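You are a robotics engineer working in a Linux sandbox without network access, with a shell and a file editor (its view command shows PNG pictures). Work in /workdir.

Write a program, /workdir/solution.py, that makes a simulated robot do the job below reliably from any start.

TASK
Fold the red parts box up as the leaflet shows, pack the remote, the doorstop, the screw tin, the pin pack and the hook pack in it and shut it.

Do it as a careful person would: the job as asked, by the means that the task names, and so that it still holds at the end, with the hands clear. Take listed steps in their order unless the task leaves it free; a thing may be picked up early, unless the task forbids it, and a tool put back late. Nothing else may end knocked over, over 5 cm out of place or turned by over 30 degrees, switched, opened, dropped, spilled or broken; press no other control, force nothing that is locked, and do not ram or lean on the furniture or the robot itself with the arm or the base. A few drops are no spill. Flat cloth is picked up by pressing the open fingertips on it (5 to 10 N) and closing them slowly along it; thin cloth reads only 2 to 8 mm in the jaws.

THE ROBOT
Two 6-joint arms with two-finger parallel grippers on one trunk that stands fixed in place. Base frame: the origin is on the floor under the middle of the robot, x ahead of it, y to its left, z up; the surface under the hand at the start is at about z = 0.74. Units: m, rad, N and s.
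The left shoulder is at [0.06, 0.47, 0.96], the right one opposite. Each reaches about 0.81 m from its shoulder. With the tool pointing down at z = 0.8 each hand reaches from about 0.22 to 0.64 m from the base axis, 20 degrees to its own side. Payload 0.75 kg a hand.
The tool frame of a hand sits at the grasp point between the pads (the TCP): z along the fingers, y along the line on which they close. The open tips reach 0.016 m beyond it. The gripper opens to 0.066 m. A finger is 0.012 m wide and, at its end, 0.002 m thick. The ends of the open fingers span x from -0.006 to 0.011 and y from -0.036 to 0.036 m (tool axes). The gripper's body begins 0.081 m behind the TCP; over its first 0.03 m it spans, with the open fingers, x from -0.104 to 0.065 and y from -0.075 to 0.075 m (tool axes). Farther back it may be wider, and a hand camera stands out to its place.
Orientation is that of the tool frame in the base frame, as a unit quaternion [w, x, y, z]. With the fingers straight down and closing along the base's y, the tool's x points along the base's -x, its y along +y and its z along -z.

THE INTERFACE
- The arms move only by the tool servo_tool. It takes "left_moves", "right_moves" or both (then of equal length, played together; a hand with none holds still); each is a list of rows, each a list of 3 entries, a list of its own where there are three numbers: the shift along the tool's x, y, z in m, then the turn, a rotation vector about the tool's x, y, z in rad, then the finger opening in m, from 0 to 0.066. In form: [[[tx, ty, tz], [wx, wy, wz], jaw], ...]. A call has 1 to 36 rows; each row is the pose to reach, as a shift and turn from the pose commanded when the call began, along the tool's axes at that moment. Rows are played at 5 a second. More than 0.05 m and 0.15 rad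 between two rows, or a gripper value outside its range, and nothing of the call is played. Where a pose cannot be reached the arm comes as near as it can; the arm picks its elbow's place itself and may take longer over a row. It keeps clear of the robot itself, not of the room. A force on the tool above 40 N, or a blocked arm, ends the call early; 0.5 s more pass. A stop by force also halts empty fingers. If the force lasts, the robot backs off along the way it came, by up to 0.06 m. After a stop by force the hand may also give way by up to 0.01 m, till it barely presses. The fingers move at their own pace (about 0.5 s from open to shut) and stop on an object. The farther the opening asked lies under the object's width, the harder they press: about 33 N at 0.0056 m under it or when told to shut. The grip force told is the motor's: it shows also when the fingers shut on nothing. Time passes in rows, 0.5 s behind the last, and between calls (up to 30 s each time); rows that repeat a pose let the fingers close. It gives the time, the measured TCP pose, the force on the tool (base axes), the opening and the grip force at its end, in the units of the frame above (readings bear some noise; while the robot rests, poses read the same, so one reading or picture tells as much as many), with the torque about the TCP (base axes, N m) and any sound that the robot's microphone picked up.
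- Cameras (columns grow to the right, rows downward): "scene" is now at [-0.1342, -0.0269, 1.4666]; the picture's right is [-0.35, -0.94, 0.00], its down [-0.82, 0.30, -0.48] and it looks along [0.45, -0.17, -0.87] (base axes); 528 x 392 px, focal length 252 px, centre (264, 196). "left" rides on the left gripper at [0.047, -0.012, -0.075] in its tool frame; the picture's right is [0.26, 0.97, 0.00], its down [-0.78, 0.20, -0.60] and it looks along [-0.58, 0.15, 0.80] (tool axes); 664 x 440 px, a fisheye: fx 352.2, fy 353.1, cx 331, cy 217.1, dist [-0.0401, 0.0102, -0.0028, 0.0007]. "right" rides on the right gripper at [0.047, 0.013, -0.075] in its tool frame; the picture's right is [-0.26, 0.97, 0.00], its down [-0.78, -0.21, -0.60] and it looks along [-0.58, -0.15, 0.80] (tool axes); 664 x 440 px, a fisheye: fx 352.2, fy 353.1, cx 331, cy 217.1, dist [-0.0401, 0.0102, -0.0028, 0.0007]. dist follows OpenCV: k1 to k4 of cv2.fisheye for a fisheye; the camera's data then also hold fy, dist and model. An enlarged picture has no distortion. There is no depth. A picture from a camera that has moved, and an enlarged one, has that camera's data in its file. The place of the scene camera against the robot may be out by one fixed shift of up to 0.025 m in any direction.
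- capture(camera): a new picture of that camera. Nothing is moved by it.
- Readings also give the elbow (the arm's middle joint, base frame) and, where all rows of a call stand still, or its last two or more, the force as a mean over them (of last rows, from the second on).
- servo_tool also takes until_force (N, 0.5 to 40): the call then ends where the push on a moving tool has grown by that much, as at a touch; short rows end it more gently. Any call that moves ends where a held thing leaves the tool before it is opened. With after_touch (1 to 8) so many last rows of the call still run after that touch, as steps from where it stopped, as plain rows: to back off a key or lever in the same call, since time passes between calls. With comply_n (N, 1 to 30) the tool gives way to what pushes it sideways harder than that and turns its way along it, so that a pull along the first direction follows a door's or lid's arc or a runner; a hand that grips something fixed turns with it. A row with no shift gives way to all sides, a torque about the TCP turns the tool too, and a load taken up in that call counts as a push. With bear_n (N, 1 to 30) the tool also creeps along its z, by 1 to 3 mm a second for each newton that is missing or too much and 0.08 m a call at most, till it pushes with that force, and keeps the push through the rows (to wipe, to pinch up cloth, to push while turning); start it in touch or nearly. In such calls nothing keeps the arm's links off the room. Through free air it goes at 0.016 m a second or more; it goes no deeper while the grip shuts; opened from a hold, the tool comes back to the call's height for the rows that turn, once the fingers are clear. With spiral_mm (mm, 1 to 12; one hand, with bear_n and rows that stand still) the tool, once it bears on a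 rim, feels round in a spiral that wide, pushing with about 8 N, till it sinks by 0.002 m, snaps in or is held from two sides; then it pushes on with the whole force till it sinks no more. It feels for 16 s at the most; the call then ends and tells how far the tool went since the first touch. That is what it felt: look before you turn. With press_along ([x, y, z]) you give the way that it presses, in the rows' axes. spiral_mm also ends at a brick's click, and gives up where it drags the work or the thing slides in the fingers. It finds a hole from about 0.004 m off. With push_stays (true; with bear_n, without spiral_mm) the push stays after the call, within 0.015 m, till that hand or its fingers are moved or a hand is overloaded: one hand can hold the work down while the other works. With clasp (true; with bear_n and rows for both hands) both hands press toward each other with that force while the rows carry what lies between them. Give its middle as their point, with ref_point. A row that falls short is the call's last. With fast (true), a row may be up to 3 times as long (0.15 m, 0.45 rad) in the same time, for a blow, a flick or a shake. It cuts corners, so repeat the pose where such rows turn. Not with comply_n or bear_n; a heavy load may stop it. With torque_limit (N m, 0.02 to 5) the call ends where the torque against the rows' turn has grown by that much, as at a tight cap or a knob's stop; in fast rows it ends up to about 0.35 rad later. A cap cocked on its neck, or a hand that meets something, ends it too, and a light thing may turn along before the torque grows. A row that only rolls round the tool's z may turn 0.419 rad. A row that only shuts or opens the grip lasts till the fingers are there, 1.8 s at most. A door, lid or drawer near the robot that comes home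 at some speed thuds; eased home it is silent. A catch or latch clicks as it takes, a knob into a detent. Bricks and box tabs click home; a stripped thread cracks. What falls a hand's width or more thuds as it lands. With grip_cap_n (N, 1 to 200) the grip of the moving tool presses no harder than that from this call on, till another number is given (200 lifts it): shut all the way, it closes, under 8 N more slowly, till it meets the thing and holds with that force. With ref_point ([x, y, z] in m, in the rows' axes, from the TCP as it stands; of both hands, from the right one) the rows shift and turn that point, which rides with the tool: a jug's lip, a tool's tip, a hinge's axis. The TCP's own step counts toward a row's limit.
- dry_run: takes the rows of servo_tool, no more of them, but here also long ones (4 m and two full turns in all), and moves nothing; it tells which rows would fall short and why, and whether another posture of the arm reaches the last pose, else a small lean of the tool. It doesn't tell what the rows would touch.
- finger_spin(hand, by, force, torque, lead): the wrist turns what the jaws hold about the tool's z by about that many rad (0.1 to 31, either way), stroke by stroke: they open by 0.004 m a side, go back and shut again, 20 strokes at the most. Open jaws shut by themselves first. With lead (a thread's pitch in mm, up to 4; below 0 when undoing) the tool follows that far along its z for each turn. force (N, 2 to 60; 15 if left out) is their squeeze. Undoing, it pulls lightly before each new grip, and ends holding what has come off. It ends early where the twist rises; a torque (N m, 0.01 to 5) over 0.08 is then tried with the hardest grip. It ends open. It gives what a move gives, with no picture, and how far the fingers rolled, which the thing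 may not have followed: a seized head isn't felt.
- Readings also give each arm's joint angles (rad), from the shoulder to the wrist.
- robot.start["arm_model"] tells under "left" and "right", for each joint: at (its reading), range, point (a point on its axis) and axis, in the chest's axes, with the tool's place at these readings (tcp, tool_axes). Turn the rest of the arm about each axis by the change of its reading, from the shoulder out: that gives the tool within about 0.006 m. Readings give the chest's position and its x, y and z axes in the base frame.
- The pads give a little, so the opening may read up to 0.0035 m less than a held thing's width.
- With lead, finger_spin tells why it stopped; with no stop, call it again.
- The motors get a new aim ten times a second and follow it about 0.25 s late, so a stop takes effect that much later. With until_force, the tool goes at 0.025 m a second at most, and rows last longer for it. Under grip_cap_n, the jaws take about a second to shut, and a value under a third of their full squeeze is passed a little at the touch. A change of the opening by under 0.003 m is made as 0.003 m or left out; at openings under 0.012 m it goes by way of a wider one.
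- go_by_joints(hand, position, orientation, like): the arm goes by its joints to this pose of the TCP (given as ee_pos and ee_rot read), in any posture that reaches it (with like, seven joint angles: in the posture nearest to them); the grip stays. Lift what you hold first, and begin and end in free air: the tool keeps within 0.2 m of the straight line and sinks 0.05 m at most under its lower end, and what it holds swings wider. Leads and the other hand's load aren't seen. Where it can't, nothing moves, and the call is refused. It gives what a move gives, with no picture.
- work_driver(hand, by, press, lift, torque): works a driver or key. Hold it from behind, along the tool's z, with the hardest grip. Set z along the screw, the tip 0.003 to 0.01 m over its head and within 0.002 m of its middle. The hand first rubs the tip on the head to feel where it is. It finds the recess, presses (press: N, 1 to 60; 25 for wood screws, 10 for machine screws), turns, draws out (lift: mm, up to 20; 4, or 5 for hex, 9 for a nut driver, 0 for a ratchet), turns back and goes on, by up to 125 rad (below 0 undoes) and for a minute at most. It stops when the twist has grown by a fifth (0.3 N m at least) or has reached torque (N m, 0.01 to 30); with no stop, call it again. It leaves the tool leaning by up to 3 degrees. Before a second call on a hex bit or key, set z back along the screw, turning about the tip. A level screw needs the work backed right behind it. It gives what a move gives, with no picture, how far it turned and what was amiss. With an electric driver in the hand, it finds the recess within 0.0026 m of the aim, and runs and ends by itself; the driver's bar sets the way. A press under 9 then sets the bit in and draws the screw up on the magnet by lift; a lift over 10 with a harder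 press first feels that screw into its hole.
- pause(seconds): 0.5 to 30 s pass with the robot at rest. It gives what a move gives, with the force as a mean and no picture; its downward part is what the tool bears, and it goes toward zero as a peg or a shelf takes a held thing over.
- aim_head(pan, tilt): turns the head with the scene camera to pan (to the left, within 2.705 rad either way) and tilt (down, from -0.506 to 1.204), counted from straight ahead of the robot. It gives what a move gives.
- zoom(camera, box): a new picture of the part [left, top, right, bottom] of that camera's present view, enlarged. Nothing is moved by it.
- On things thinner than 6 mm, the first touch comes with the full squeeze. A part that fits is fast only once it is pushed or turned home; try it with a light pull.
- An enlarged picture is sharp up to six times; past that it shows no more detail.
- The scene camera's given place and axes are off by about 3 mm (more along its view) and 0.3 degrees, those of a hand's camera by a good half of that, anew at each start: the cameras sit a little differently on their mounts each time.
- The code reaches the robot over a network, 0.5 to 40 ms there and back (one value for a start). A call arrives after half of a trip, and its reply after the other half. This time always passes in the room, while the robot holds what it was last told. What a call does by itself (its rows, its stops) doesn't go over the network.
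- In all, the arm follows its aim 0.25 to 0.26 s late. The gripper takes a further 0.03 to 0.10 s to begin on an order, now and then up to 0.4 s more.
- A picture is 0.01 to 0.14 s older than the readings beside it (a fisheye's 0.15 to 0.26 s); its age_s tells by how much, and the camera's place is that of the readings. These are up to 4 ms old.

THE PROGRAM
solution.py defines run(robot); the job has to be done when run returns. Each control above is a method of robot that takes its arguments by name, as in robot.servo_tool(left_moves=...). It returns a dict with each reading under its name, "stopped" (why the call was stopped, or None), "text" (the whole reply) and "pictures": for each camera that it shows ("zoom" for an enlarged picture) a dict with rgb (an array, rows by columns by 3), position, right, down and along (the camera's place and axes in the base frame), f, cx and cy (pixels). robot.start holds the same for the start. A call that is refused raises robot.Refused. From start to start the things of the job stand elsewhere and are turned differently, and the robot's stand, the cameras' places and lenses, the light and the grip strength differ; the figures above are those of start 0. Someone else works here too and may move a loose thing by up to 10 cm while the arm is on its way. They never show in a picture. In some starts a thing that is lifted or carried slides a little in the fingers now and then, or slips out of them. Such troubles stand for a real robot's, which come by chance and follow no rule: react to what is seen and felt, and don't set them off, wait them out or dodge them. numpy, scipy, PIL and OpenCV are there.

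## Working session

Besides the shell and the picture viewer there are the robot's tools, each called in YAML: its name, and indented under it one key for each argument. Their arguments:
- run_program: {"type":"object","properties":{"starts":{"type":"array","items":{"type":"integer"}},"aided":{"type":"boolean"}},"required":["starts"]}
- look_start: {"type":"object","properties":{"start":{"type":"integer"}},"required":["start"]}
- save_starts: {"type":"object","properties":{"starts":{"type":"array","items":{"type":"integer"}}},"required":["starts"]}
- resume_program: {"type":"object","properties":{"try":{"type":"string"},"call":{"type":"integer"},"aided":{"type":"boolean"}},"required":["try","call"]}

Start 0 reads:
clock: 0.0
left_ee_pos: [0.3306, 0.1223, 1.0158]
left_ee_rot: [-0.005, 0.002, 1.0, 0.006]
left_ft_force: [0.2, -0.7, -0.1]
left_wrist_torque: [0.02, -0.01, 0.01]
left_grip_width: 0.066
left_finger_force: 0.1
left_joint angles: [0.909, 0.295, 0.0, 1.323, 0.002, 1.539, 0.904]
left_elbow: [0.1492, 0.3559, 1.23]
right_ee_pos: [0.3171, -0.1553, 1.0634]
right_ee_rot: [-0.004, -0.002, 1.0, -0.006]
right_ft_force: [0.2, -0.4, 1.1]
right_wrist_torque: [-0.01, 0.0, -0.01]
right_grip_width: 0.066
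right_finger_force: 0.0
right_joint angles: [0.887, 0.171, 0.0, 1.342, 0.0, 1.644, 0.881]
right_elbow: [0.1289, -0.3851, 1.246]
chest position: [0.0, -0.0001, 0.96]
chest axes: [[1.0, 0.0, 0.0], [0.0, 1.0, 0.0], [0.0, 0.0, 1.0]]
head pan, tilt: [-0.353, 1.065]
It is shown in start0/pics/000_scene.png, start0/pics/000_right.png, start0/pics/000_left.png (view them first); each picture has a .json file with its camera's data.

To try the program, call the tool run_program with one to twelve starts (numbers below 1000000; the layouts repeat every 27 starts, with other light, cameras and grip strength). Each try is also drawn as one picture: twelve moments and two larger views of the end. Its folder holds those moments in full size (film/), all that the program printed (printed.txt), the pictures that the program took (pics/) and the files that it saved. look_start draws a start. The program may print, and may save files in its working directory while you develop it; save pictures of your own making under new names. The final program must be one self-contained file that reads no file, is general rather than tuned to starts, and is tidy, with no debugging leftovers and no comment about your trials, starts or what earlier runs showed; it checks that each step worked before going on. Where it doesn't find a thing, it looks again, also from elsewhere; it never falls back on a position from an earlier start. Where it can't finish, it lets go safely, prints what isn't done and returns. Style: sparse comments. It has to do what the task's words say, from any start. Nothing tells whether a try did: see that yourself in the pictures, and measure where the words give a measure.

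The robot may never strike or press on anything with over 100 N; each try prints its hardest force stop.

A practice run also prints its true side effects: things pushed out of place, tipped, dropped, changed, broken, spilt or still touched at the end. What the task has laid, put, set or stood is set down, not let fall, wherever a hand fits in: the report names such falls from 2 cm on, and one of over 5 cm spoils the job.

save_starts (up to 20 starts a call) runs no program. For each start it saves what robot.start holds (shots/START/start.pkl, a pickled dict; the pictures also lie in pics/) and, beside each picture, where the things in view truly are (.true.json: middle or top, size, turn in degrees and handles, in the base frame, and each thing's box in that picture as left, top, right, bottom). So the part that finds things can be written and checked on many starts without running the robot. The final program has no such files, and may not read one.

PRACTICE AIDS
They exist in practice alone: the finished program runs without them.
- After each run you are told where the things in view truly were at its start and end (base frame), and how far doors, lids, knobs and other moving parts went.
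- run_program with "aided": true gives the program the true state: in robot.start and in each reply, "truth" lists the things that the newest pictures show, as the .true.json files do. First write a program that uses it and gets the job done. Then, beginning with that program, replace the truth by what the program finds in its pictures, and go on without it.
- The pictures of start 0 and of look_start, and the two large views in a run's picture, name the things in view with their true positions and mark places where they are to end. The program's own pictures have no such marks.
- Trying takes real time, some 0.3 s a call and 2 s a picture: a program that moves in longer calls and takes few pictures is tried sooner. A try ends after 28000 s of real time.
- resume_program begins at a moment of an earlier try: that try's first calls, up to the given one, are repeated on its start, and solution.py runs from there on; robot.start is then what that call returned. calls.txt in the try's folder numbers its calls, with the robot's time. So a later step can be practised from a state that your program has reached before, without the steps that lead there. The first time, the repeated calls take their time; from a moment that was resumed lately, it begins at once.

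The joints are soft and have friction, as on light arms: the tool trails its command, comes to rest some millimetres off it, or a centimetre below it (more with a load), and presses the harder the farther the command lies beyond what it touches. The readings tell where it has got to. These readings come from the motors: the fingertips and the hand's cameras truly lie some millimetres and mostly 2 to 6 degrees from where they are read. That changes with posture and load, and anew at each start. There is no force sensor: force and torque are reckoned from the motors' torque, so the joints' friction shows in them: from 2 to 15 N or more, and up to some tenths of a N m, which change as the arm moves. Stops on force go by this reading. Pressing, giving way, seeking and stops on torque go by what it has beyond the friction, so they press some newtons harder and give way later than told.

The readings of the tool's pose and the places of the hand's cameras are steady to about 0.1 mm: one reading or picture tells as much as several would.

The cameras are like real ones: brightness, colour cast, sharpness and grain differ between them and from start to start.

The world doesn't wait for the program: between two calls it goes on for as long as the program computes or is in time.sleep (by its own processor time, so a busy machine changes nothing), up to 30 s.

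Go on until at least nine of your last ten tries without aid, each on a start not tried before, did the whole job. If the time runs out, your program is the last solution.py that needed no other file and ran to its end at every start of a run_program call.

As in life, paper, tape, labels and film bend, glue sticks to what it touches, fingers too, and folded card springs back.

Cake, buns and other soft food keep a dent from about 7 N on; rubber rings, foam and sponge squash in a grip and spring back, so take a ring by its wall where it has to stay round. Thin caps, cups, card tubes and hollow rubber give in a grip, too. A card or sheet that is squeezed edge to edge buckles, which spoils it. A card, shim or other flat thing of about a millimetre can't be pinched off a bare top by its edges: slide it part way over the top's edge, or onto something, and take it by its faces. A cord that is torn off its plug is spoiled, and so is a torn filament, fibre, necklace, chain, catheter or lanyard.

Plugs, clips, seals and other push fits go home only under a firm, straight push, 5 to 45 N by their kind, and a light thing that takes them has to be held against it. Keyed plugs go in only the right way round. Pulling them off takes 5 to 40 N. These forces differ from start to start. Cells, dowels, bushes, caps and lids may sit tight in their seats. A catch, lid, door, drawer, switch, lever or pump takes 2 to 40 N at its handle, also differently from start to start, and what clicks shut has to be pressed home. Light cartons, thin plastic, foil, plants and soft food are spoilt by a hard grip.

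```bash
cd /workdir; ls -laR . | head -50; cat start0/pics/*.json; nproc; free -g; python3 -c "import cv2, scipy, numpy; print(cv2.__version__, scipy.__version__, numpy.__version__)"; pip list 2>/dev/null
```

```text
.:
total 16
drwxr-xr-x  4 agent agent 4096 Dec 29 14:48 .
drwxr-xr-x 22 root  root  4096 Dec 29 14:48 ..
drwxr-xr-x  2 agent agent 4096 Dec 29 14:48 pics
drwxr-xr-x  3 agent agent 4096 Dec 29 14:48 start0

./pics:
total 8
drwxr-xr-x 2 agent agent 4096 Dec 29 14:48 .
drwxr-xr-x 4 agent agent 4096 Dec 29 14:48 ..

./start0:
total 12
drwxr-xr-x 3 agent agent 4096 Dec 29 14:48 .
drwxr-xr-x 4 agent agent 4096 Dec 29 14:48 ..
drwxr-xr-x 2 agent agent 4096 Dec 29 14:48 pics

./start0/pics:
total 1148
drwxr-xr-x 2 agent agent   4096 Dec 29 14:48 .
drwxr-xr-x 3 agent agent   4096 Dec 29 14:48 ..
-rw-r--r-- 1 agent agent    274 Jan  1  1970 000_left.json
-rw-r--r-- 1 agent agent 392205 Jan  1  1970 000_left.png
-rw-r--r-- 1 agent agent    277 Jan  1  1970 000_right.json
-rw-r--r-- 1 agent agent 412700 Jan  1  1970 000_right.png
-rw-r--r-- 1 agent agent    201 Jan  1  1970 000_scene.json
-rw-r--r-- 1 agent agent 347646 Jan  1  1970 000_scene.png
{"position": [0.2834, 0.1093, 1.0912], "right": [-0.2523, 0.9676, 0.0132], "down": [0.7815, 0.1957, 0.5925], "along": [0.5706, 0.1597, -0.8056], "f": 352.2, "cx": 331.0, "cy": 217.1, "fy": 353.1, "dist": [-0.0401, 0.0102, -0.0028, 0.0007], "model": "fisheye", "age_s": 0.19}{"position": [0.2703, -0.1421, 1.1396], "right": [0.2513, 0.9678, -0.014], "down": [0.7808, -0.1941, 0.5938], "along": [0.5719, -0.1601, -0.8046], "f": 352.2, "cx": 331.0, "cy": 217.1, "fy": 353.1, "dist": [-0.0401, 0.0102, -0.0028, 0.0007], "model": "fisheye", "age_s": 0.182}{"position": [-0.1342, -0.0269, 1.4666], "right": [-0.3458, -0.9383, 0.0], "down":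 [-0.8207, 0.3025, -0.4847], "along": [0.4548, -0.1676, -0.8747], "f": 252.1, "cx": 264.0, "cy": 196.0, "age_s": 0.038}2
               total        used        free      shared  buff/cache   available
Mem:               3           0           3           0           0           3
Swap:              0           0           0
4.12.0 1.16.1 2.3.5
```

View /workdir/start0/pics/000_scene.png

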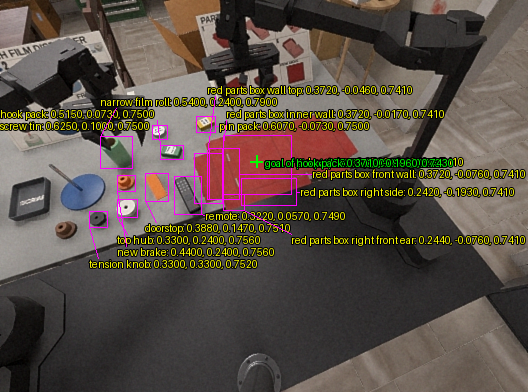

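View /workdir/start0/pics/000_left.png

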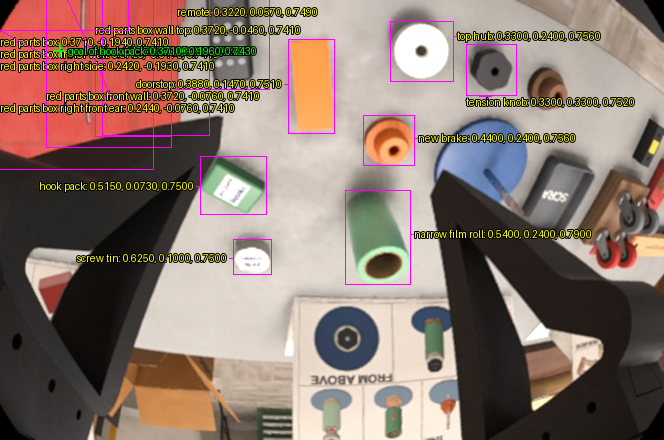

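View /workdir/start0/pics/000_right.png

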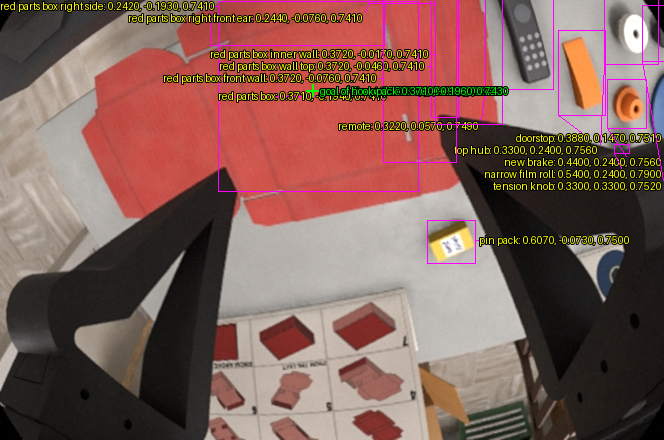

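save_starts:
  starts: [0,1,2,3,4,5,6,7,8,9,10,11,12,13,14,15,16,17,18,19]

```text
shots/0: start.pkl, pics/000_scene.true.json, pics/000_right.true.json, pics/000_left.true.json
shots/1: start.pkl, pics/000_scene.true.json, pics/000_right.true.json, pics/000_left.true.json
shots/2: start.pkl, pics/000_scene.true.json, pics/000_right.true.json, pics/000_left.true.json
shots/3: start.pkl, pics/000_scene.true.json, pics/000_right.true.json, pics/000_left.true.json
shots/4: start.pkl, pics/000_scene.true.json, pics/000_right.true.json, pics/000_left.true.json
shots/5: start.pkl, pics/000_scene.true.json, pics/000_right.true.json, pics/000_left.true.json
shots/6: start.pkl, pics/000_scene.true.json, pics/000_right.true.json, pics/000_left.true.json
shots/7: start.pkl, pics/000_scene.true.json, pics/000_right.true.json, pics/000_left.true.json
shots/8: start.pkl, pics/000_scene.true.json, pics/000_right.true.json, pics/000_left.true.json
shots/9: start.pkl, pics/000_scene.true.json, pics/000_right.true.json, pics/000_left.true.json
shots/10: start.pkl, pics/000_scene.true.json, pics/000_right.true.json, pics/000_left.true.json
shots/11: start.pkl, pics/000_scene.true.json, pics/000_right.true.json, pics/000_left.true.json
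shots/12: start.pkl, pics/000_scene.true.json, pics/000_right.true.json, pics/000_left.true.json
shots/13: start.pkl, pics/000_scene.true.json, pics/000_right.true.json, pics/000_left.true.json
shots/14: start.pkl, pics/000_scene.true.json, pics/000_right.true.json, pics/000_left.true.json
shots/15: start.pkl, pics/000_scene.true.json, pics/000_right.true.json, pics/000_left.true.json
shots/16: start.pkl, pics/000_scene.true.json, pics/000_right.true.json, pics/000_left.true.json
shots/17: start.pkl, pics/000_scene.true.json, pics/000_right.true.json, pics/000_left.true.json
shots/18: start.pkl, pics/000_scene.true.json, pics/000_right.true.json, pics/000_left.true.json
shots/19: start.pkl, pics/000_scene.true.json, pics/000_right.true.json, pics/000_left.true.json
```

```bash
cd /workdir; ls -R shots | head -40; cat shots/0/pics/*scene*.true.json
```

```text
shots:
0
1
10
11
12
13
14
15
16
17
18
19
2
3
4
5
6
7
8
9

shots/0:
pics
start.pkl

shots/0/pics:
000_left.json
000_left.png
000_left.true.json
000_right.json
000_right.png
000_right.true.json
000_scene.json
000_scene.png
000_scene.true.json

shots/1:
pics
start.pkl
{"time_s": 0.0, "things": [{"name": "red parts box", "centre": [0.371, -0.194, 0.741], "size": [0.203, 0.183, 0.003], "yaw": 179.0, "tilt": 0, "foot_top_z": [0.74, 0.743], "box": [223, 135, 291, 194]}, {"name": "remote", "centre": [0.322, 0.057, 0.749], "size": [0.04, 0.14, 0.019], "yaw": 100.0, "tilt": 0, "foot_top_z": [0.74, 0.759], "box": [174, 176, 201, 214]}, {"name": "red parts box inside", "top": [0.371, -0.196, 0.743], "size": [0.176, 0.146], "yaw": 179.0}, {"name": "doorstop", "centre": [0.388, 0.147, 0.751], "size": [0.09, 0.036, 0.022], "yaw": 12.0, "tilt": 0, "foot_top_z": [0.74, 0.762], "box": [145, 173, 168, 201]}, {"name": "screw tin", "centre":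 [0.625, 0.1, 0.75], "size": [0.05, 0.05, 0.021], "yaw": -81.0, "tilt": 0, "foot_top_z": [0.74, 0.761], "box": [152, 125, 167, 139]}, {"name": "pin pack", "centre": [0.607, -0.073, 0.75], "size": [0.04, 0.06, 0.02], "yaw": 15.0, "tilt": 0, "foot_top_z": [0.74, 0.76], "box": [196, 116, 215, 132]}, {"name": "hook pack", "centre": [0.515, 0.073, 0.75], "size": [0.042, 0.066, 0.021], "yaw": 151.0, "tilt": 0, "foot_top_z": [0.74, 0.761], "box": [160, 145, 183, 159]}, {"name": "top hub", "centre": [0.33, 0.24, 0.756], "size": [0.054, 0.054, 0.032], "yaw": 90.0, "tilt": 0, "foot_top_z": [0.74, 0.772], "box": [117, 199, 137, 217]}, {"name": "new brake", "centre": [0.44, 0.24, 0.756], "size": [0.054, 0.054, 0.032], "yaw": 90.0, "tilt": 0, "foot_top_z": [0.74, 0.772], "box": [117, 175, 135, 191]}, {"name": "red parts box inner wall", "centre": [0.372, -0.017, 0.741], "handles": [[0.372, 0.001, 0.741]], "moves": "turns", "axis": [1.0, -0.01, 0.0], "pivot": [0.372, -0.043, 0.741], "now": -0.0, "shut_open": [90.0, 0.0], "box": [194, 153, 222, 203]}, {"name": "narrow film roll", "centre": [0.54, 0.24, 0.79], "size": [0.058, 0.058, 0.1], "yaw": 90.0, "tilt": 0, "foot_top_z": [0.74, 0.84], "box": [100, 136, 132, 168]}, {"name": "red parts box wall top", "centre": [0.372, -0.046, 0.741], "moves": "turns", "axis": [1.0, -0.01, 0.0], "pivot": [0.372, -0.05, 0.741], "now": -0.0, "shut_open": [90.0, 0.0], "box": [207, 153, 223, 199]}, {"name": "tension knob", "centre": [0.33, 0.33, 0.752], "size": [0.044, 0.044, 0.024], "yaw": 90.0, "tilt": 0, "foot_top_z": [0.74, 0.764], "box": [89, 211, 107, 227]}, {"name": "red parts box right side", "centre": [0.242, -0.193, 0.741], "moves": "turns", "axis": [0.01, 1.0, 0.0], "pivot": [0.269, -0.193, 0.741], "now": 0.0, "shut_open": [90.0, 0.0], "box": [241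, 178, 296, 205]}, {"name": "red parts box front wall", "centre": [0.372, -0.076, 0.741], "moves": "turns", "axis": [1.0, -0.01, 0.0], "pivot": [0.371, -0.103, 0.741], "now": -0.0, "shut_open": [90.0, 0.0], "box": [209, 148, 239, 199]}, {"name": "red parts box right front ear", "centre": [0.244, -0.076, 0.741], "handles": [[0.248, -0.053, 0.741]], "moves": "turns", "axis": [1.0, -0.01, 0.0], "pivot": [0.243, -0.105, 0.741], "now": -0.0, "shut_open": [90.0, 0.0], "box": [223, 194, 244, 210]}]}
```

```bash
cd /workdir; python3 -c "
import json,glob
for s in range(20):
    print('---',s)
    seen={}
    for c in ['scene','left','right']:
        d=json.load(open(f'shots/{s}/pics/000_{c}.true.json'))
        for t in d['things']:
            seen[t['name']]=t
    for n,t in seen.items():
        if n in ('red parts box','remote','doorstop','screw tin','pin pack','hook pack','red parts box inside'):
            print(n,t.get('centre',t.get('top')),t['size'],t['yaw'])
    print([n for n in seen if n not in ('red parts box','remote','doorstop','screw tin','pin pack','hook pack','red parts box inside')])
"
python3 -c "
import pickle
d=pickle.load(open('/workdir/shots/0/start.pkl','rb'))
for k,v in d.items():
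    if k=='pictures': print(k,{c:{a:(b.shape if a=='rgb' else b) for a,b in p.items()} for c,p in v.items()})
    else: print(k,v)
"
```

```text
--- 0
red parts box [0.371, -0.194, 0.741] [0.203, 0.183, 0.003] 179.0
remote [0.322, 0.057, 0.749] [0.04, 0.14, 0.019] 100.0
red parts box inside [0.371, -0.196, 0.743] [0.176, 0.146] 179.0
doorstop [0.388, 0.147, 0.751] [0.09, 0.036, 0.022] 12.0
screw tin [0.625, 0.1, 0.75] [0.05, 0.05, 0.021] -81.0
pin pack [0.607, -0.073, 0.75] [0.04, 0.06, 0.02] 15.0
hook pack [0.515, 0.073, 0.75] [0.042, 0.066, 0.021] 151.0
['top hub', 'new brake', 'red parts box inner wall', 'narrow film roll', 'red parts box wall top', 'tension knob', 'red parts box right side', 'red parts box front wall', 'red parts box right front ear']
--- 1
red parts box [0.421, -0.171, 0.741] [0.203, 0.183, 0.003] 146.0
remote [0.349, 0.106, 0.749] [0.04, 0.14, 0.019] -80.0
red parts box inside [0.42, -0.173, 0.743] [0.176, 0.146] 146.0
doorstop [0.366, 0.253, 0.751] [0.09, 0.036, 0.022] -11.0
screw tin [0.545, 0.226, 0.75] [0.05, 0.05, 0.021] 69.0
pin pack [0.647, 0.15, 0.75] [0.04, 0.06, 0.02] -155.0
hook pack [0.522, 0.112, 0.75] [0.042, 0.066, 0.021] -173.0
['red parts box right side', 'red parts box front wall', 'red parts box back wall', 'red parts box right front ear', 'red parts box wall top', 'red parts box right back ear', 'red parts box left side', 'red parts box inner wall', 'red parts box left front ear']
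--- 2
red parts box [0.479, -0.279, 0.741] [0.203, 0.183, 0.003] -159.0
remote [0.372, 0.155, 0.749] [0.04, 0.14, 0.019] -91.0
red parts box inside [0.48, -0.28, 0.743] [0.176, 0.146] -159.0
doorstop [0.327, 0.054, 0.751] [0.09, 0.036, 0.022] 68.0
screw tin [0.451, 0.076, 0.75] [0.05, 0.05, 0.021] -73.0
pin pack [0.559, 0.039, 0.75] [0.04, 0.06, 0.02] 17.0
hook pack [0.541, 0.14, 0.75] [0.042, 0.066, 0.021] -101.0
['top hub', 'new brake', 'narrow film roll', 'tension knob', 'red parts box right front ear', 'red parts box inner wall', 'red parts box wall top', 'red parts box front wall', 'film dispenser stand']
--- 3
red parts box [0.464, -0.28, 0.741] [0.203, 0.183, 0.003] -157.0
remote [0.345, 0.003, 0.749] [0.04, 0.14, 0.019] -79.0
red parts box inside [0.465, -0.281, 0.743] [0.176, 0.146] -157.0
doorstop [0.602, 0.108, 0.751] [0.09, 0.036, 0.022] 44.0
screw tin [0.411, 0.081, 0.75] [0.05, 0.05, 0.021] 95.0
pin pack [0.307, 0.135, 0.75] [0.04, 0.06, 0.02] 117.0
hook pack [0.572, -0.055, 0.75] [0.042, 0.066, 0.021] -132.0
['red parts box right side', 'red parts box front wall', 'red parts box right front ear', 'red parts box wall top', 'red parts box back wall', 'red parts box inner wall', 'red parts box right back ear', 'red parts box left side', 'red parts box left front ear']
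--- 4
red parts box [0.404, -0.175, 0.741] [0.203, 0.183, 0.003] 174.0
remote [0.368, 0.081, 0.749] [0.04, 0.14, 0.019] 91.0
red parts box inside [0.404, -0.177, 0.743] [0.176, 0.146] 174.0
doorstop [0.33, 0.168, 0.751] [0.09, 0.036, 0.022] -145.0
screw tin [0.478, 0.163, 0.75] [0.05, 0.05, 0.021] -118.0
pin pack [0.584, 0.048, 0.75] [0.04, 0.06, 0.02] 72.0
hook pack [0.697, 0.181, 0.75] [0.042, 0.066, 0.021] 92.0
['red parts box right side', 'red parts box right front ear', 'red parts box front wall', 'red parts box right back ear', 'red parts box back wall', 'red parts box wall top', 'red parts box inner wall', 'red parts box left side', 'red parts box left front ear']
--- 5
red parts box [0.387, -0.352, 0.741] [0.203, 0.183, 0.003] -169.0
remote [0.373, -0.018, 0.749] [0.04, 0.14, 0.019] -76.0
red parts box inside [0.387, -0.353, 0.743] [0.176, 0.146] -169.0
doorstop [0.292, 0.101, 0.751] [0.09, 0.036, 0.022] -26.0
screw tin [0.396, 0.119, 0.75] [0.05, 0.05, 0.021] 8.0
pin pack [0.521, 0.054, 0.75] [0.04, 0.06, 0.02] -104.0
hook pack [0.604, -0.049, 0.75] [0.042, 0.066, 0.021] 8.0
['red parts box front wall', 'red parts box wall top', 'red parts box inner wall', 'narrow film roll', 'new brake', 'top hub', 'red parts box right front ear', 'red parts box left front ear', 'red parts box right side']
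--- 6
red parts box [0.394, -0.233, 0.741] [0.203, 0.183, 0.003] 178.0
remote [0.376, 0.029, 0.749] [0.04, 0.14, 0.019] -72.0
red parts box inside [0.394, -0.235, 0.743] [0.176, 0.146] 178.0
doorstop [0.314, 0.13, 0.751] [0.09, 0.036, 0.022] -163.0
screw tin [0.523, -0.004, 0.75] [0.05, 0.05, 0.021] -79.0
pin pack [0.577, 0.129, 0.75] [0.04, 0.06, 0.02] -131.0
hook pack [0.461, 0.136, 0.75] [0.042, 0.066, 0.021] 111.0
['red parts box front wall', 'top hub', 'new brake', 'red parts box wall top', 'narrow film roll', 'red parts box right side', 'red parts box inner wall', 'red parts box right front ear', 'red parts box left side']
--- 7
red parts box [0.433, -0.193, 0.741] [0.203, 0.183, 0.003] 151.0
remote [0.595, 0.131, 0.749] [0.04, 0.14, 0.019] -15.0
red parts box inside [0.432, -0.195, 0.743] [0.176, 0.146] 151.0
doorstop [0.311, 0.135, 0.751] [0.09, 0.036, 0.022] 155.0
screw tin [0.62, 0.257, 0.75] [0.05, 0.05, 0.021] 70.0
pin pack [0.4, 0.256, 0.75] [0.04, 0.06, 0.02] -98.0
hook pack [0.494, 0.098, 0.75] [0.042, 0.066, 0.021] -113.0
['red parts box right side', 'red parts box right front ear', 'red parts box front wall', 'red parts box right back ear', 'red parts box wall top', 'red parts box inner wall', 'red parts box back wall', 'top hub', 'new brake']
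--- 8
red parts box [0.431, -0.198, 0.741] [0.203, 0.183, 0.003] -151.0
remote [0.495, 0.168, 0.749] [0.04, 0.14, 0.019] -168.0
red parts box inside [0.432, -0.2, 0.743] [0.176, 0.146] -151.0
doorstop [0.315, 0.222, 0.751] [0.09, 0.036, 0.022] -153.0
screw tin [0.641, 0.222, 0.75] [0.05, 0.05, 0.021] -142.0
pin pack [0.587, 0.133, 0.75] [0.04, 0.06, 0.02] -142.0
hook pack [0.357, 0.132, 0.75] [0.042, 0.066, 0.021] 75.0
['red parts box right front ear', 'red parts box front wall', 'red parts box wall top', 'red parts box inner wall', 'red parts box right side', 'top hub', 'red parts box left front ear', 'new brake', 'red parts box left side']
--- 9
red parts box [0.452, -0.162, 0.741] [0.203, 0.183, 0.003] 177.0
remote [0.342, 0.126, 0.749] [0.04, 0.14, 0.019] -99.0
red parts box inside [0.451, -0.164, 0.743] [0.176, 0.146] 177.0
doorstop [0.421, 0.231, 0.751] [0.09, 0.036, 0.022] 108.0
screw tin [0.49, 0.11, 0.75] [0.05, 0.05, 0.021] 139.0
pin pack [0.613, 0.073, 0.75] [0.04, 0.06, 0.02] -112.0
hook pack [0.581, 0.186, 0.75] [0.042, 0.066, 0.021] -59.0
['red parts box right front ear', 'top hub', 'new brake', 'red parts box right side', 'red parts box front wall', 'narrow film roll', 'red parts box wall top', 'red parts box inner wall', 'tension knob']
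--- 10
red parts box [0.356, -0.216, 0.741] [0.203, 0.183, 0.003] 167.0
remote [0.293, 0.172, 0.749] [0.04, 0.14, 0.019] -17.0
red parts box inside [0.356, -0.217, 0.743] [0.176, 0.146] 167.0
doorstop [0.582, 0.17, 0.751] [0.09, 0.036, 0.022] -54.0
screw tin [0.379, 0.085, 0.75] [0.05, 0.05, 0.021] 68.0
pin pack [0.447, 0.21, 0.75] [0.04, 0.06, 0.02] -157.0
hook pack [0.49, 0.029, 0.75] [0.042, 0.066, 0.021] 15.0
['narrow film roll', 'top hub', 'new brake', 'tension knob', 'red parts box right front ear', 'red parts box right side', 'film dispenser stand', 'red parts box front wall', 'red parts box wall top']
--- 11
red parts box [0.335, -0.248, 0.741] [0.203, 0.183, 0.003] 175.0
remote [0.393, 0.096, 0.749] [0.04, 0.14, 0.019] -89.0
red parts box inside [0.335, -0.25, 0.743] [0.176, 0.146] 175.0
doorstop [0.415, 0.196, 0.751] [0.09, 0.036, 0.022] 99.0
screw tin [0.302, 0.188, 0.75] [0.05, 0.05, 0.021] 136.0
pin pack [0.518, 0.154, 0.75] [0.04, 0.06, 0.02] 79.0
hook pack [0.501, -0.011, 0.75] [0.042, 0.066, 0.021] -41.0
['red parts box front wall', 'red parts box wall top', 'red parts box left front ear', 'red parts box inner wall', 'red parts box left side', 'red parts box right front ear', 'red parts box right side', 'red parts box back wall', 'red parts box left back ear']
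--- 12
red parts box [0.418, -0.253, 0.741] [0.203, 0.183, 0.003] -163.0
remote [0.297, 0.019, 0.749] [0.04, 0.14, 0.019] 177.0
red parts box inside [0.418, -0.254, 0.743] [0.176, 0.146] -163.0
doorstop [0.416, 0.183, 0.751] [0.09, 0.036, 0.022] 86.0
screw tin [0.432, 0.058, 0.75] [0.05, 0.05, 0.021] -60.0
pin pack [0.627, 0.17, 0.75] [0.04, 0.06, 0.02] 33.0
hook pack [0.594, -0.039, 0.75] [0.042, 0.066, 0.021] 46.0
['red parts box right front ear', 'red parts box front wall', 'red parts box wall top', 'red parts box inner wall', 'red parts box right side', 'top hub', 'red parts box left front ear', 'red parts box left side', 'red parts box right back ear']
--- 13
red parts box [0.445, -0.2, 0.741] [0.203, 0.183, 0.003] -171.0
remote [0.354, 0.087, 0.749] [0.04, 0.14, 0.019] -68.0
red parts box inside [0.445, -0.201, 0.743] [0.176, 0.146] -171.0
doorstop [0.452, 0.225, 0.751] [0.09, 0.036, 0.022] -2.0
screw tin [0.318, 0.218, 0.75] [0.05, 0.05, 0.021] -68.0
pin pack [0.649, 0.207, 0.75] [0.04, 0.06, 0.02] 161.0
hook pack [0.54, 0.141, 0.75] [0.042, 0.066, 0.021] 48.0
['top hub', 'new brake', 'narrow film roll', 'red parts box right front ear', 'red parts box inner wall', 'tension knob', 'red parts box wall top', 'red parts box front wall', 'red parts box right side']
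--- 14
red parts box [0.453, -0.185, 0.741] [0.203, 0.183, 0.003] 146.0
remote [0.366, 0.13, 0.749] [0.04, 0.14, 0.019] -101.0
red parts box inside [0.452, -0.186, 0.743] [0.176, 0.146] 146.0
doorstop [0.381, 0.222, 0.751] [0.09, 0.036, 0.022] -13.0
screw tin [0.52, 0.195, 0.75] [0.05, 0.05, 0.021] -143.0
pin pack [0.553, 0.107, 0.75] [0.04, 0.06, 0.02] -167.0
hook pack [0.647, 0.131, 0.75] [0.042, 0.066, 0.021] -13.0
['red parts box right side', 'red parts box right front ear', 'red parts box right back ear', 'top hub', 'red parts box front wall', 'red parts box back wall', 'red parts box wall top', 'red parts box right lid wing', 'new brake']
--- 15
red parts box [0.435, -0.284, 0.741] [0.203, 0.183, 0.003] 143.0
remote [0.366, 0.078, 0.749] [0.04, 0.14, 0.019] 167.0
red parts box inside [0.434, -0.285, 0.743] [0.176, 0.146] 143.0
doorstop [0.465, 0.172, 0.751] [0.09, 0.036, 0.022] 0.0
screw tin [0.57, 0.025, 0.75] [0.05, 0.05, 0.021] -168.0
pin pack [0.511, 0.102, 0.75] [0.04, 0.06, 0.02] 74.0
hook pack [0.488, -0.013, 0.75] [0.042, 0.066, 0.021] 13.0
['top hub', 'new brake', 'red parts box right side', 'narrow film roll', 'red parts box right back ear', 'red parts box right front ear', 'red parts box back wall', 'red parts box front wall', 'red parts box wall top']
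--- 16
red parts box [0.473, -0.238, 0.741] [0.203, 0.183, 0.003] 179.0
remote [0.347, -0.012, 0.749] [0.04, 0.14, 0.019] -84.0
red parts box inside [0.473, -0.239, 0.743] [0.176, 0.146] 179.0
doorstop [0.469, 0.128, 0.751] [0.09, 0.036, 0.022] 60.0
screw tin [0.348, 0.081, 0.75] [0.05, 0.05, 0.021] -114.0
pin pack [0.641, 0.149, 0.75] [0.04, 0.06, 0.02] -66.0
hook pack [0.552, 0.023, 0.75] [0.042, 0.066, 0.021] 139.0
['red parts box right front ear', 'red parts box right side', 'top hub', 'new brake', 'red parts box front wall', 'narrow film roll', 'red parts box wall top', 'red parts box inner wall', 'red parts box right back ear']
--- 17
red parts box [0.366, -0.251, 0.741] [0.203, 0.183, 0.003] 156.0
remote [0.318, 0.009, 0.749] [0.04, 0.14, 0.019] -53.0
red parts box inside [0.365, -0.252, 0.743] [0.176, 0.146] 156.0
doorstop [0.349, 0.131, 0.751] [0.09, 0.036, 0.022] -11.0
screw tin [0.45, 0.07, 0.75] [0.05, 0.05, 0.021] 65.0
pin pack [0.603, 0.097, 0.75] [0.04, 0.06, 0.02] -89.0
hook pack [0.553, -0.027, 0.75] [0.042, 0.066, 0.021] -7.0
['red parts box right front ear', 'top hub', 'new brake', 'narrow film roll', 'red parts box inner wall', 'red parts box wall top', 'red parts box back wall', 'red parts box left side', 'red parts box front wall']
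--- 18
red parts box [0.394, -0.109, 0.741] [0.203, 0.183, 0.003] -171.0
remote [0.321, 0.144, 0.749] [0.04, 0.14, 0.019] -87.0
red parts box inside [0.395, -0.111, 0.743] [0.176, 0.146] -171.0
doorstop [0.32, 0.279, 0.751] [0.09, 0.036, 0.022] 89.0
screw tin [0.442, 0.254, 0.75] [0.05, 0.05, 0.021] -158.0
pin pack [0.629, 0.226, 0.75] [0.04, 0.06, 0.02] 93.0
hook pack [0.568, 0.143, 0.75] [0.042, 0.066, 0.021] -130.0
['narrow film roll', 'red parts box right front ear', 'red parts box right side', 'new brake', 'red parts box inner wall', 'red parts box front wall', 'top hub', 'red parts box wall top', 'red parts box right back ear']
--- 19
red parts box [0.441, -0.247, 0.741] [0.203, 0.183, 0.003] 169.0
remote [0.45, 0.066, 0.749] [0.04, 0.14, 0.019] -110.0
red parts box inside [0.441, -0.248, 0.743] [0.176, 0.146] 169.0
doorstop [0.382, 0.22, 0.751] [0.09, 0.036, 0.022] -3.0
screw tin [0.588, 0.097, 0.75] [0.05, 0.05, 0.021] -43.0
pin pack [0.325, -0.024, 0.75] [0.04, 0.06, 0.02] -90.0
hook pack [0.528, 0.203, 0.75] [0.042, 0.066, 0.021] 85.0
['red parts box right side', 'red parts box right front ear', 'red parts box front wall', 'red parts box wall top', 'red parts box right back ear', 'red parts box inner wall', 'top hub', 'red parts box back wall', 'red parts box left side']
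stopped None
text clock: 0.0
left_ee_pos: [0.3306, 0.1223, 1.0158]
left_ee_rot: [-0.005, 0.002, 1.0, 0.006]
left_ft_force: [0.2, -0.7, -0.1]
left_wrist_torque: [0.02, -0.01, 0.01]
left_grip_width: 0.066
left_finger_force: 0.1
left_joint angles: [0.909, 0.295, 0.0, 1.323, 0.002, 1.539, 0.904]
left_elbow: [0.1492, 0.3559, 1.23]
right_ee_pos: [0.3171, -0.1553, 1.0634]
right_ee_rot: [-0.004, -0.002, 1.0, -0.006]
right_ft_force: [0.2, -0.4, 1.1]
right_wrist_torque: [-0.01, 0.0, -0.01]
right_grip_width: 0.066
right_finger_force: 0.0
right_joint angles: [0.887, 0.171, 0.0, 1.342, 0.0, 1.644, 0.881]
right_elbow: [0.1289, -0.3851, 1.246]
chest position: [0.0, -0.0001, 0.96]
chest axes: [[1.0, 0.0, 0.0], [0.0, 1.0, 0.0], [0.0, 0.0, 1.0]]
head pan, tilt: [-0.353, 1.065]
clock 0.0
left_ee_pos [0.3306, 0.1223, 1.0158]
left_ee_rot [-0.005, 0.002, 1.0, 0.006]
left_ft_force [0.2, -0.7, -0.1]
left_wrist_torque [0.02, -0.01, 0.01]
left_grip_width 0.066
left_finger_force 0.1
left_joint angles [0.909, 0.295, 0.0, 1.323, 0.002, 1.539, 0.904]
left_elbow [0.1492, 0.3559, 1.23]
right_ee_pos [0.3171, -0.1553, 1.0634]
right_ee_rot [-0.004, -0.002, 1.0, -0.006]
right_ft_force [0.2, -0.4, 1.1]
right_wrist_torque [-0.01, 0.0, -0.01]
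right_grip_width 0.066
right_finger_force 0.0
right_joint angles [0.887, 0.171, 0.0, 1.342, 0.0, 1.644, 0.881]
right_elbow [0.1289, -0.3851, 1.246]
chest position [0.0, -0.0001, 0.96]
chest axes [[1.0, 0.0, 0.0], [0.0, 1.0, 0.0], [0.0, 0.0, 1.0]]
head pan, tilt [-0.353, 1.065]
pictures {'scene': {'position': array([-0.1342, -0.0269,  1.4666]), 'right': array([-0.3458, -0.9383,  0.    ]), 'down': array([-0.8207,  0.3025, -0.4847]), 'along': array([ 0.4548, -0.1676, -0.8747]), 'f': 252.1, 'cx': 264.0, 'cy': 196.0, 'age_s': 0.038, 'rgb': (392, 528, 3)}, 'right': {'position': array([ 0.2703, -0.1421,  1.1396]), 'right': array([ 0.2513,  0.9678, -0.014 ]), 'down': array([ 0.7808, -0.1941,  0.5938]), 'along': array([ 0.5719, -0.1601, -0.8046]), 'f': 352.2, 'cx': 331.0, 'cy': 217.1, 'fy': 353.1, 'dist': array([-0.0401,  0.0102, -0.0028,  0.0007]), 'model': 'fisheye', 'age_s': 0.182, 'rgb': (440, 664, 3)}, 'left': {'position': array([0.2834, 0.1093, 1.0912]), 'right': array([-0.2523,  0.9676,  0.0132]), 'down': array([0.7815, 0.1957, 0.5925]), 'along': array([ 0.5706,  0.1597, -0.8056]), 'f': 352.2, 'cx': 331.0, 'cy': 217.1, 'fy': 353.1, 'dist': array([-0.0401,  0.0102, -0.0028,  0.0007]), 'model': 'fisheye', 'age_s': 0.19, 'rgb': (440, 664, 3)}}
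arm_model {'left': {'at': [0.90897, 0.29496, 0.0, 1.32313, 0.00087, 1.5399, 0.90391], 'range': [[-3.05433, 3.05433], [-1.81514, 1.22173], [0.0, 0.0], [0.03491, 3.10669], [-3.05433, 3.05433], [-1.8326, 2.19911], [-3.05433, 3.05433]], 'point': [[0.06, 0.47, -0.0481], [0.06, 0.47, 0.0], [0.06, 0.47, 0.0], [0.1486, 0.3562, 0.2697], [0.2714, 0.1986, 0.2603], [0.3328, 0.1198, 0.2555], [0.3317, 0.1211, 0.1508]], 'axis': [[0.0, 0.0, -1.0], [0.7889, 0.6146, 0.0], [0.0, 0.0, 0.0], [0.7889, 0.6146, 0.0], [-0.6139, 0.788, 0.0473], [0.7888, 0.6146, -0.0009], [0.0108, -0.0124, 0.9999]], 'slides': [False, False, False, False, False, False, False], 'tcp': [0.3307, 0.1223, 0.0558], 'tool_axes': [[-0.9999, 0.0042, 0.0101], [0.0043, 0.9999, 0.0124], [-0.01, 0.0124, -0.9999]]}, 'right': {'at': [0.88593, 0.17069, 0.0, 1.34181, -0.00035, 1.6441, 0.88069], 'range': [[-3.05433, 3.05433], [-1.81514, 1.22173], [0.0, 0.0], [0.03491, 3.10669], [-3.05433, 3.05433], [-1.8326, 2.19911], [-3.05433, 3.05433]], 'point': [[0.06, -0.47, -0.048], [0.06, -0.47, 0.0], [0.06, -0.47, 0.0], [0.1293, -0.3851, 0.2855], [0.2556, -0.2305, 0.2972], [0.3188, -0.1531, 0.303], [0.3178, -0.1544, 0.1983]], 'axis': [[0.0, 0.0, 1.0], [-0.7745, 0.6325, 0.0], [0.0, 0.0, 0.0], [-0.7745, 0.6325, 0.0], [0.6315, 0.7732, 0.0584], [-0.7745, 0.6326, -0.0004], [-0.0092, -0.0118, -0.9999]], 'slides': [False, False, False, False, False, False, False], 'tcp': [0.317, -0.1555, 0.1033], 'tool_axes': [[-1.0, -0.0044, 0.0085], [-0.0045, 0.9999, -0.0118], [-0.0084, -0.0118, -0.9999]]}}
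```

```bash
cd /workdir; python3 -c "
from PIL import Image
for k in range(2):
    im=Image.new('RGB',(528*3,392*3))
    for i in range(9):
        im.paste(Image.open(f'shots/{k*9+i}/pics/000_scene.png'),((i%3)*528,(i//3)*392))
    im.save(f'/tmp/m{k}.png')
"
```

```text
(no output)
```

View /tmp/m0.png

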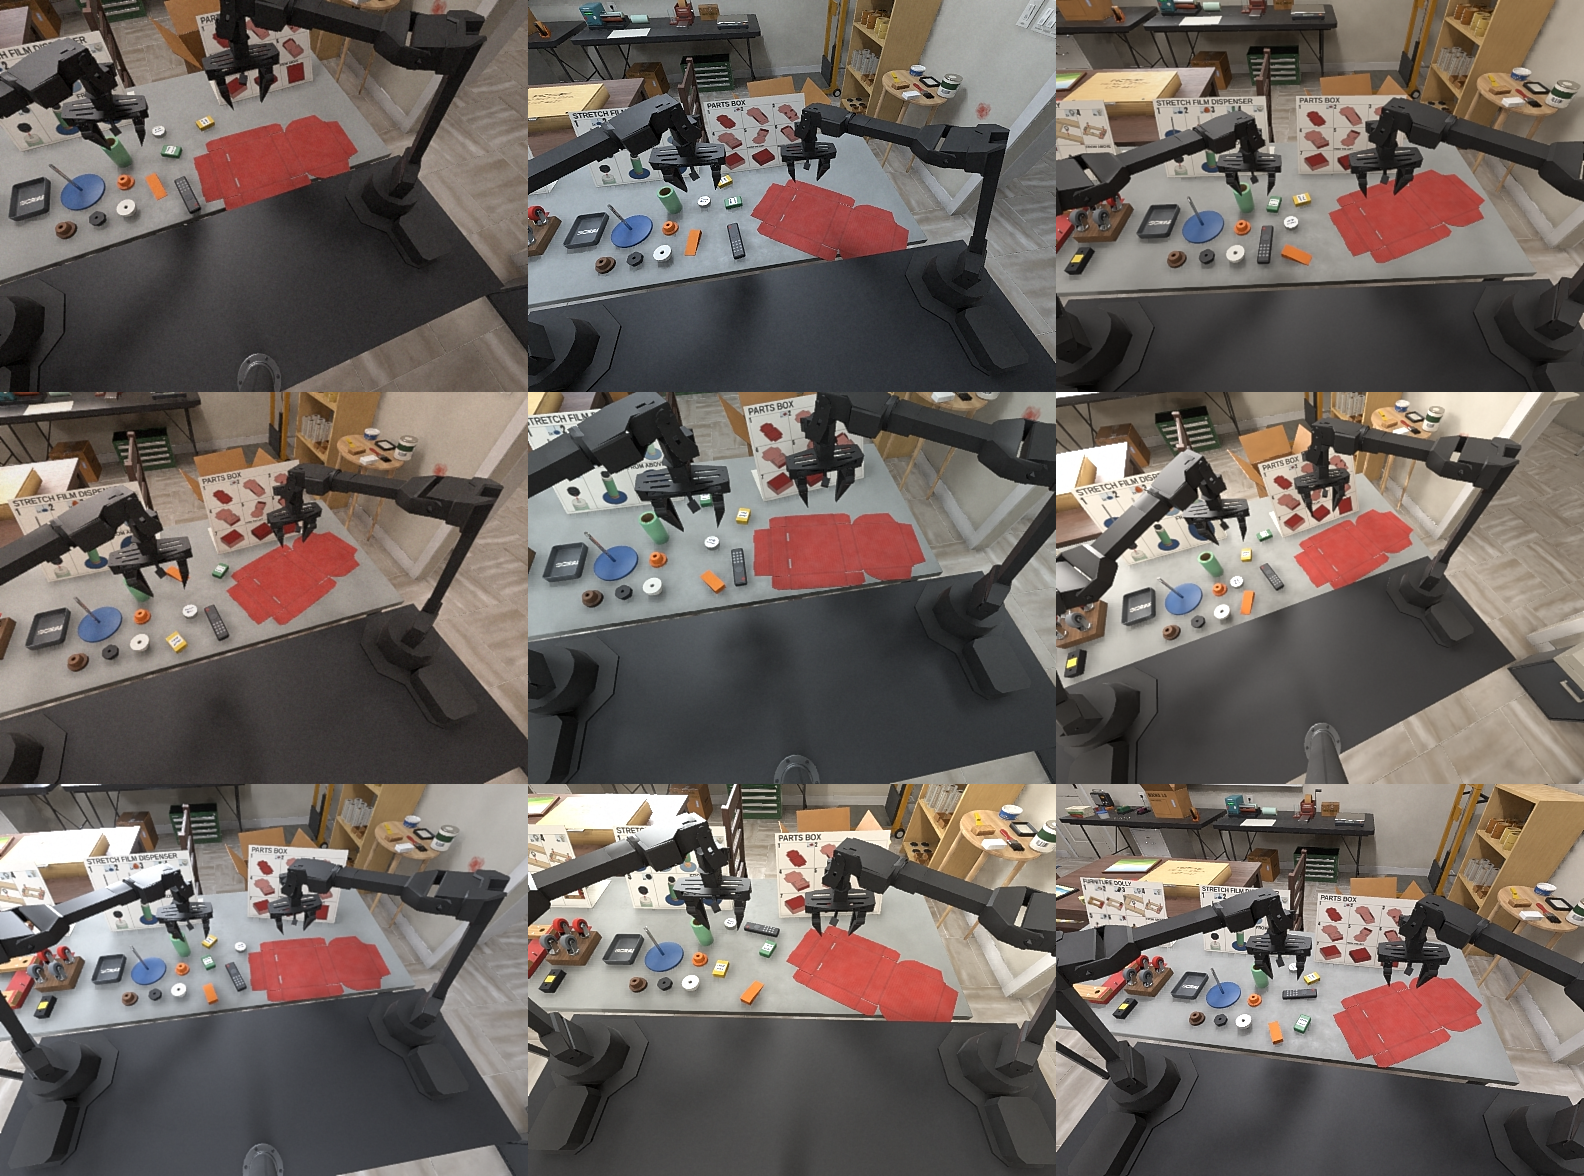

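```bash
cd /workdir; cat > solution.py <<'EOF'
import numpy as np, json
from scipy.spatial.transform import Rotation as Rot

def run(robot):
    r = robot.start
    print(json.dumps(r.get('truth'))[:6000])
    q=[0,0,1,0]
    r = robot.go_by_joints(hand='right', position=[0.2,-0.2,1.1], orientation=q)
    print(r['text'])
    r = robot.go_by_joints(hand='left', position=[0.25,0.35,1.05], orientation=q)
    print(r['text'])
    r = robot.go_by_joints(hand='right', position=[0.35,-0.65,1.1], orientation=q)
    print(r['text'])
    r = robot.aim_head(pan=-0.25, tilt=0.8)
    print(r['text'], r.keys())
    r = robot.capture(camera='scene')
    print(r['text'], r.keys())
    for b in ([190,90,340,200],[200,100,290,165],[250,100,340,165],[200,140,290,205],[250,140,340,205],[170,190,400,330]):
        r = robot.zoom(camera='scene', box=b)
        print(r['text'], {k:(v.shape if k=='rgb' else v) for k,v in r['pictures']['zoom'].items()})
        print(json.dumps(r.get('truth'))[:6000])
EOF
```

```text
(no output)
```

run_program:
  starts: [4]
  aided: true

```text
start 4: the program ran to its end; ended at 7 s after 11 calls; force stops 0; side effects: none; picture: runs/002_start4/film.png
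truly, at the start (base frame, m): red parts box middle [0.404, -0.175, 0.741], turned 174.0 degrees; remote middle [0.368, 0.081, 0.749], turned 91.0 degrees; red parts box inside top [0.404, -0.177, 0.743], turned 174.0 degrees; doorstop middle [0.33, 0.168, 0.751], turned -145.0 degrees; screw tin middle [0.478, 0.163, 0.75], turned -118.0 degrees; pin pack middle [0.584, 0.048, 0.75], turned 72.0 degrees; hook pack middle [0.697, 0.181, 0.75], turned 92.0 degrees; red parts box right side middle [0.277, -0.162, 0.741], turned to 0.0 degrees (shut 90.0, open 0.0); red parts box right front ear middle [0.289, -0.045, 0.741], turned to -0.0 degrees (shut 90.0, open 0.0); red parts box front wall middle [0.416, -0.057, 0.741], turned to -0.0 degrees (shut 90.0, open 0.0); red parts box right back ear middle [0.265, -0.279, 0.741], turned to 0.0 degrees (shut 90.0, open 0.0); red parts box back wall middle [0.393, -0.293, 0.741], turned to -0.0 degrees (shut 90.0, open 0.0); red parts box wall top middle [0.419, -0.027, 0.741], turned to -0.0 degrees (shut 90.0, open 0.0); red parts box inner wall middle [0.422, 0.002, 0.741], turned to -0.0 degrees (shut 90.0, open 0.0); red parts box left side middle [0.532, -0.188, 0.741], turned to 0.0 degrees (shut 90.0, open 0.0); red parts box left front ear middle [0.544, -0.071, 0.741], turned to -0.0 degrees (shut 90.0, open 0.0)
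truly, at the end (base frame, m): red parts box middle [0.404, -0.175, 0.741], turned 174.0 degrees; remote middle [0.368, 0.081, 0.749], turned 91.0 degrees; red parts box inside top [0.404, -0.177, 0.743], turned 174.0 degrees; doorstop middle [0.33, 0.168, 0.751], turned -145.0 degrees; screw tin middle [0.478, 0.163, 0.75], turned -118.0 degrees; pin pack middle [0.584, 0.048, 0.75], turned 72.0 degrees; hook pack middle [0.697, 0.181, 0.75], turned 92.0 degrees; top hub middle [0.33, 0.34, 0.756], turned 90.0 degrees; tension knob middle [0.33, 0.43, 0.752], turned 90.0 degrees; new brake middle [0.44, 0.34, 0.756], turned 90.0 degrees; worn brake middle [0.33, 0.525, 0.756], turned 90.0 degrees; red parts box lid flap middle [0.37, -0.513, 0.741], turned to 0.0 degrees (shut 90.0, open 0.0); film dispenser stand middle [0.455, 0.475, 0.817], turned -90.0 degrees; narrow film roll middle [0.54, 0.34, 0.79], turned 90.0 degrees; red parts box lid middle [0.381, -0.405, 0.741], turned to 0.0 degrees (shut 90.0, open 0.0); red parts box right lid wing middle [0.264, -0.397, 0.741], turned to 0.0 degrees (shut 90.0, open 0.0)
truly, parts that move: red parts box right side turns from 90 (shut) to 0 (open) degrees: 0 at the start, 0 to 0 on the way, 0 at the end; red parts box right front ear turns from 90 (shut) to 0 (open) degrees: -0 at the start, -0 to -0 on the way, -0 at the end; red parts box front wall turns from 90 (shut) to 0 (open) degrees: -0 at the start, -0 to -0 on the way, -0 at the end; red parts box right back ear turns from 90 (shut) to 0 (open) degrees: 0 at the start, 0 to 0 on the way, 0 at the end; red parts box back wall turns from 90 (shut) to 0 (open) degrees: -0 at the start, -0 to -0 on the way, -0 at the end; red parts box wall top turns from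 90 (shut) to 0 (open) degrees: -0 at the start, -0 to -0 on the way, -0 at the end; red parts box inner wall turns from 90 (shut) to 0 (open) degrees: -0 at the start, -0 to -0 on the way, -0 at the end; red parts box left side turns from 90 (shut) to 0 (open) degrees: 0 at the start, 0 to 0 on the way, 0 at the end
-0.7171]), 'f': 601.9, 'cx': 215.8, 'cy': 49.1, 'age_s': 0.108, 'rgb': (392, 528, 3)}
[{"name": "red parts box", "centre": [0.404, -0.175, 0.741], "size": [0.203, 0.183, 0.003], "yaw": 174.0, "tilt": 0, "foot_top_z": [0.74, 0.743]}, {"name": "remote", "centre": [0.368, 0.081, 0.749], "size": [0.04, 0.14, 0.019], "yaw": 91.0, "tilt": 0, "foot_top_z": [0.74, 0.759]}, {"name": "red parts box inside", "top": [0.404, -0.177, 0.743], "size": [0.176, 0.146], "yaw": 174.0}, {"name": "doorstop", "centre": [0.33, 0.168, 0.751], "size": [0.09, 0.036, 0.022], "yaw": -145.0, "tilt": 0, "foot_top_z": [0.74, 0.762]}, {"name": "screw tin", "centre": [0.478, 0.163, 0.75], "size": [0.05, 0.05, 0.021], "yaw": -118.0, "tilt": 0, "foot_top_z": [0.74, 0.761]}, {"name": "pin pack", "centre": [0.584, 0.048, 0.75], "size": [0.04, 0.06, 0.02], "yaw": 72.0, "tilt": 0, "foot_top_z": [0.74, 0.76]}, {"name": "hook pack", "centre": [0.697, 0.181, 0.75], "size": [0.042, 0.066, 0.021], "yaw": 92.0, "tilt": 0, "foot_top_z": [0.74, 0.761]}, {"name": "top hub", "centre": [0.33, 0.34, 0.756], "size": [0.054, 0.054, 0.032], "yaw": 90.0, "tilt": 0, "foot_top_z": [0.74, 0.772]}, {"name": "tension knob", "centre": [0.33, 0.43, 0.752], "size": [0.044, 0.044, 0.024], "yaw": 90.0, "tilt": 0, "foot_top_z": [0.74, 0.764]}, {"name": "new brake", "centre": [0.44, 0.34, 0.756], "size": [0.054, 0.054, 0.032], "yaw": 90.0, "tilt": 0, "foot_top_z": [0.74, 0.772]}, {"name": "worn brake", "centre": [0.33, 0.525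, 0.756], "size": [0.054, 0.054, 0.032], "yaw": 90.0, "tilt": 0, "foot_top_z": [0.74, 0.772]}, {"name": "red parts box lid flap", "centre": [0.37, -0.513, 0.741], "handles": [[0.369, -0.528, 0.741]], "moves": "turns", "axis": [-0.99, 0.1, 0.0], "pivot": [0.373, -0.491, 0.741], "now": 0.0, "shut_open": [90.0, 0.0]}, {"name": "film dispenser stand", "centre": [0.455, 0.475, 0.817], "size": [0.136, 0.136, 0.153], "yaw": -90.0, "tilt": 0, "foot_top_z": [0.74, 0.893]}, {"name": "narrow film roll", "centre": [0.54, 0.34, 0.79], "size": [0.058, 0.058, 0.1], "yaw": 90.0, "tilt": 0, "foot_top_z": [0.74, 0.84]}, {"name": "red parts box lid", "centre": [0.381, -0.405, 0.741], "moves": "turns", "axis": [-0.99, 0.1, 0.0], "pivot": [0.39, -0.319, 0.741], "now": 0.0, "shut_open": [90.0, 0.0]}, {"name": "red parts box right lid wing", "centre": [0.264, -0.397, 0.741], "handles": [[0.246, -0.407, 0.741]], "moves": "turns", "axis": [0.1, 0.99, 0.0], "pivot": [0.285, -0.395, 0.741], "now": 0.0, "shut_open": [90.0, 0.0]}]
```

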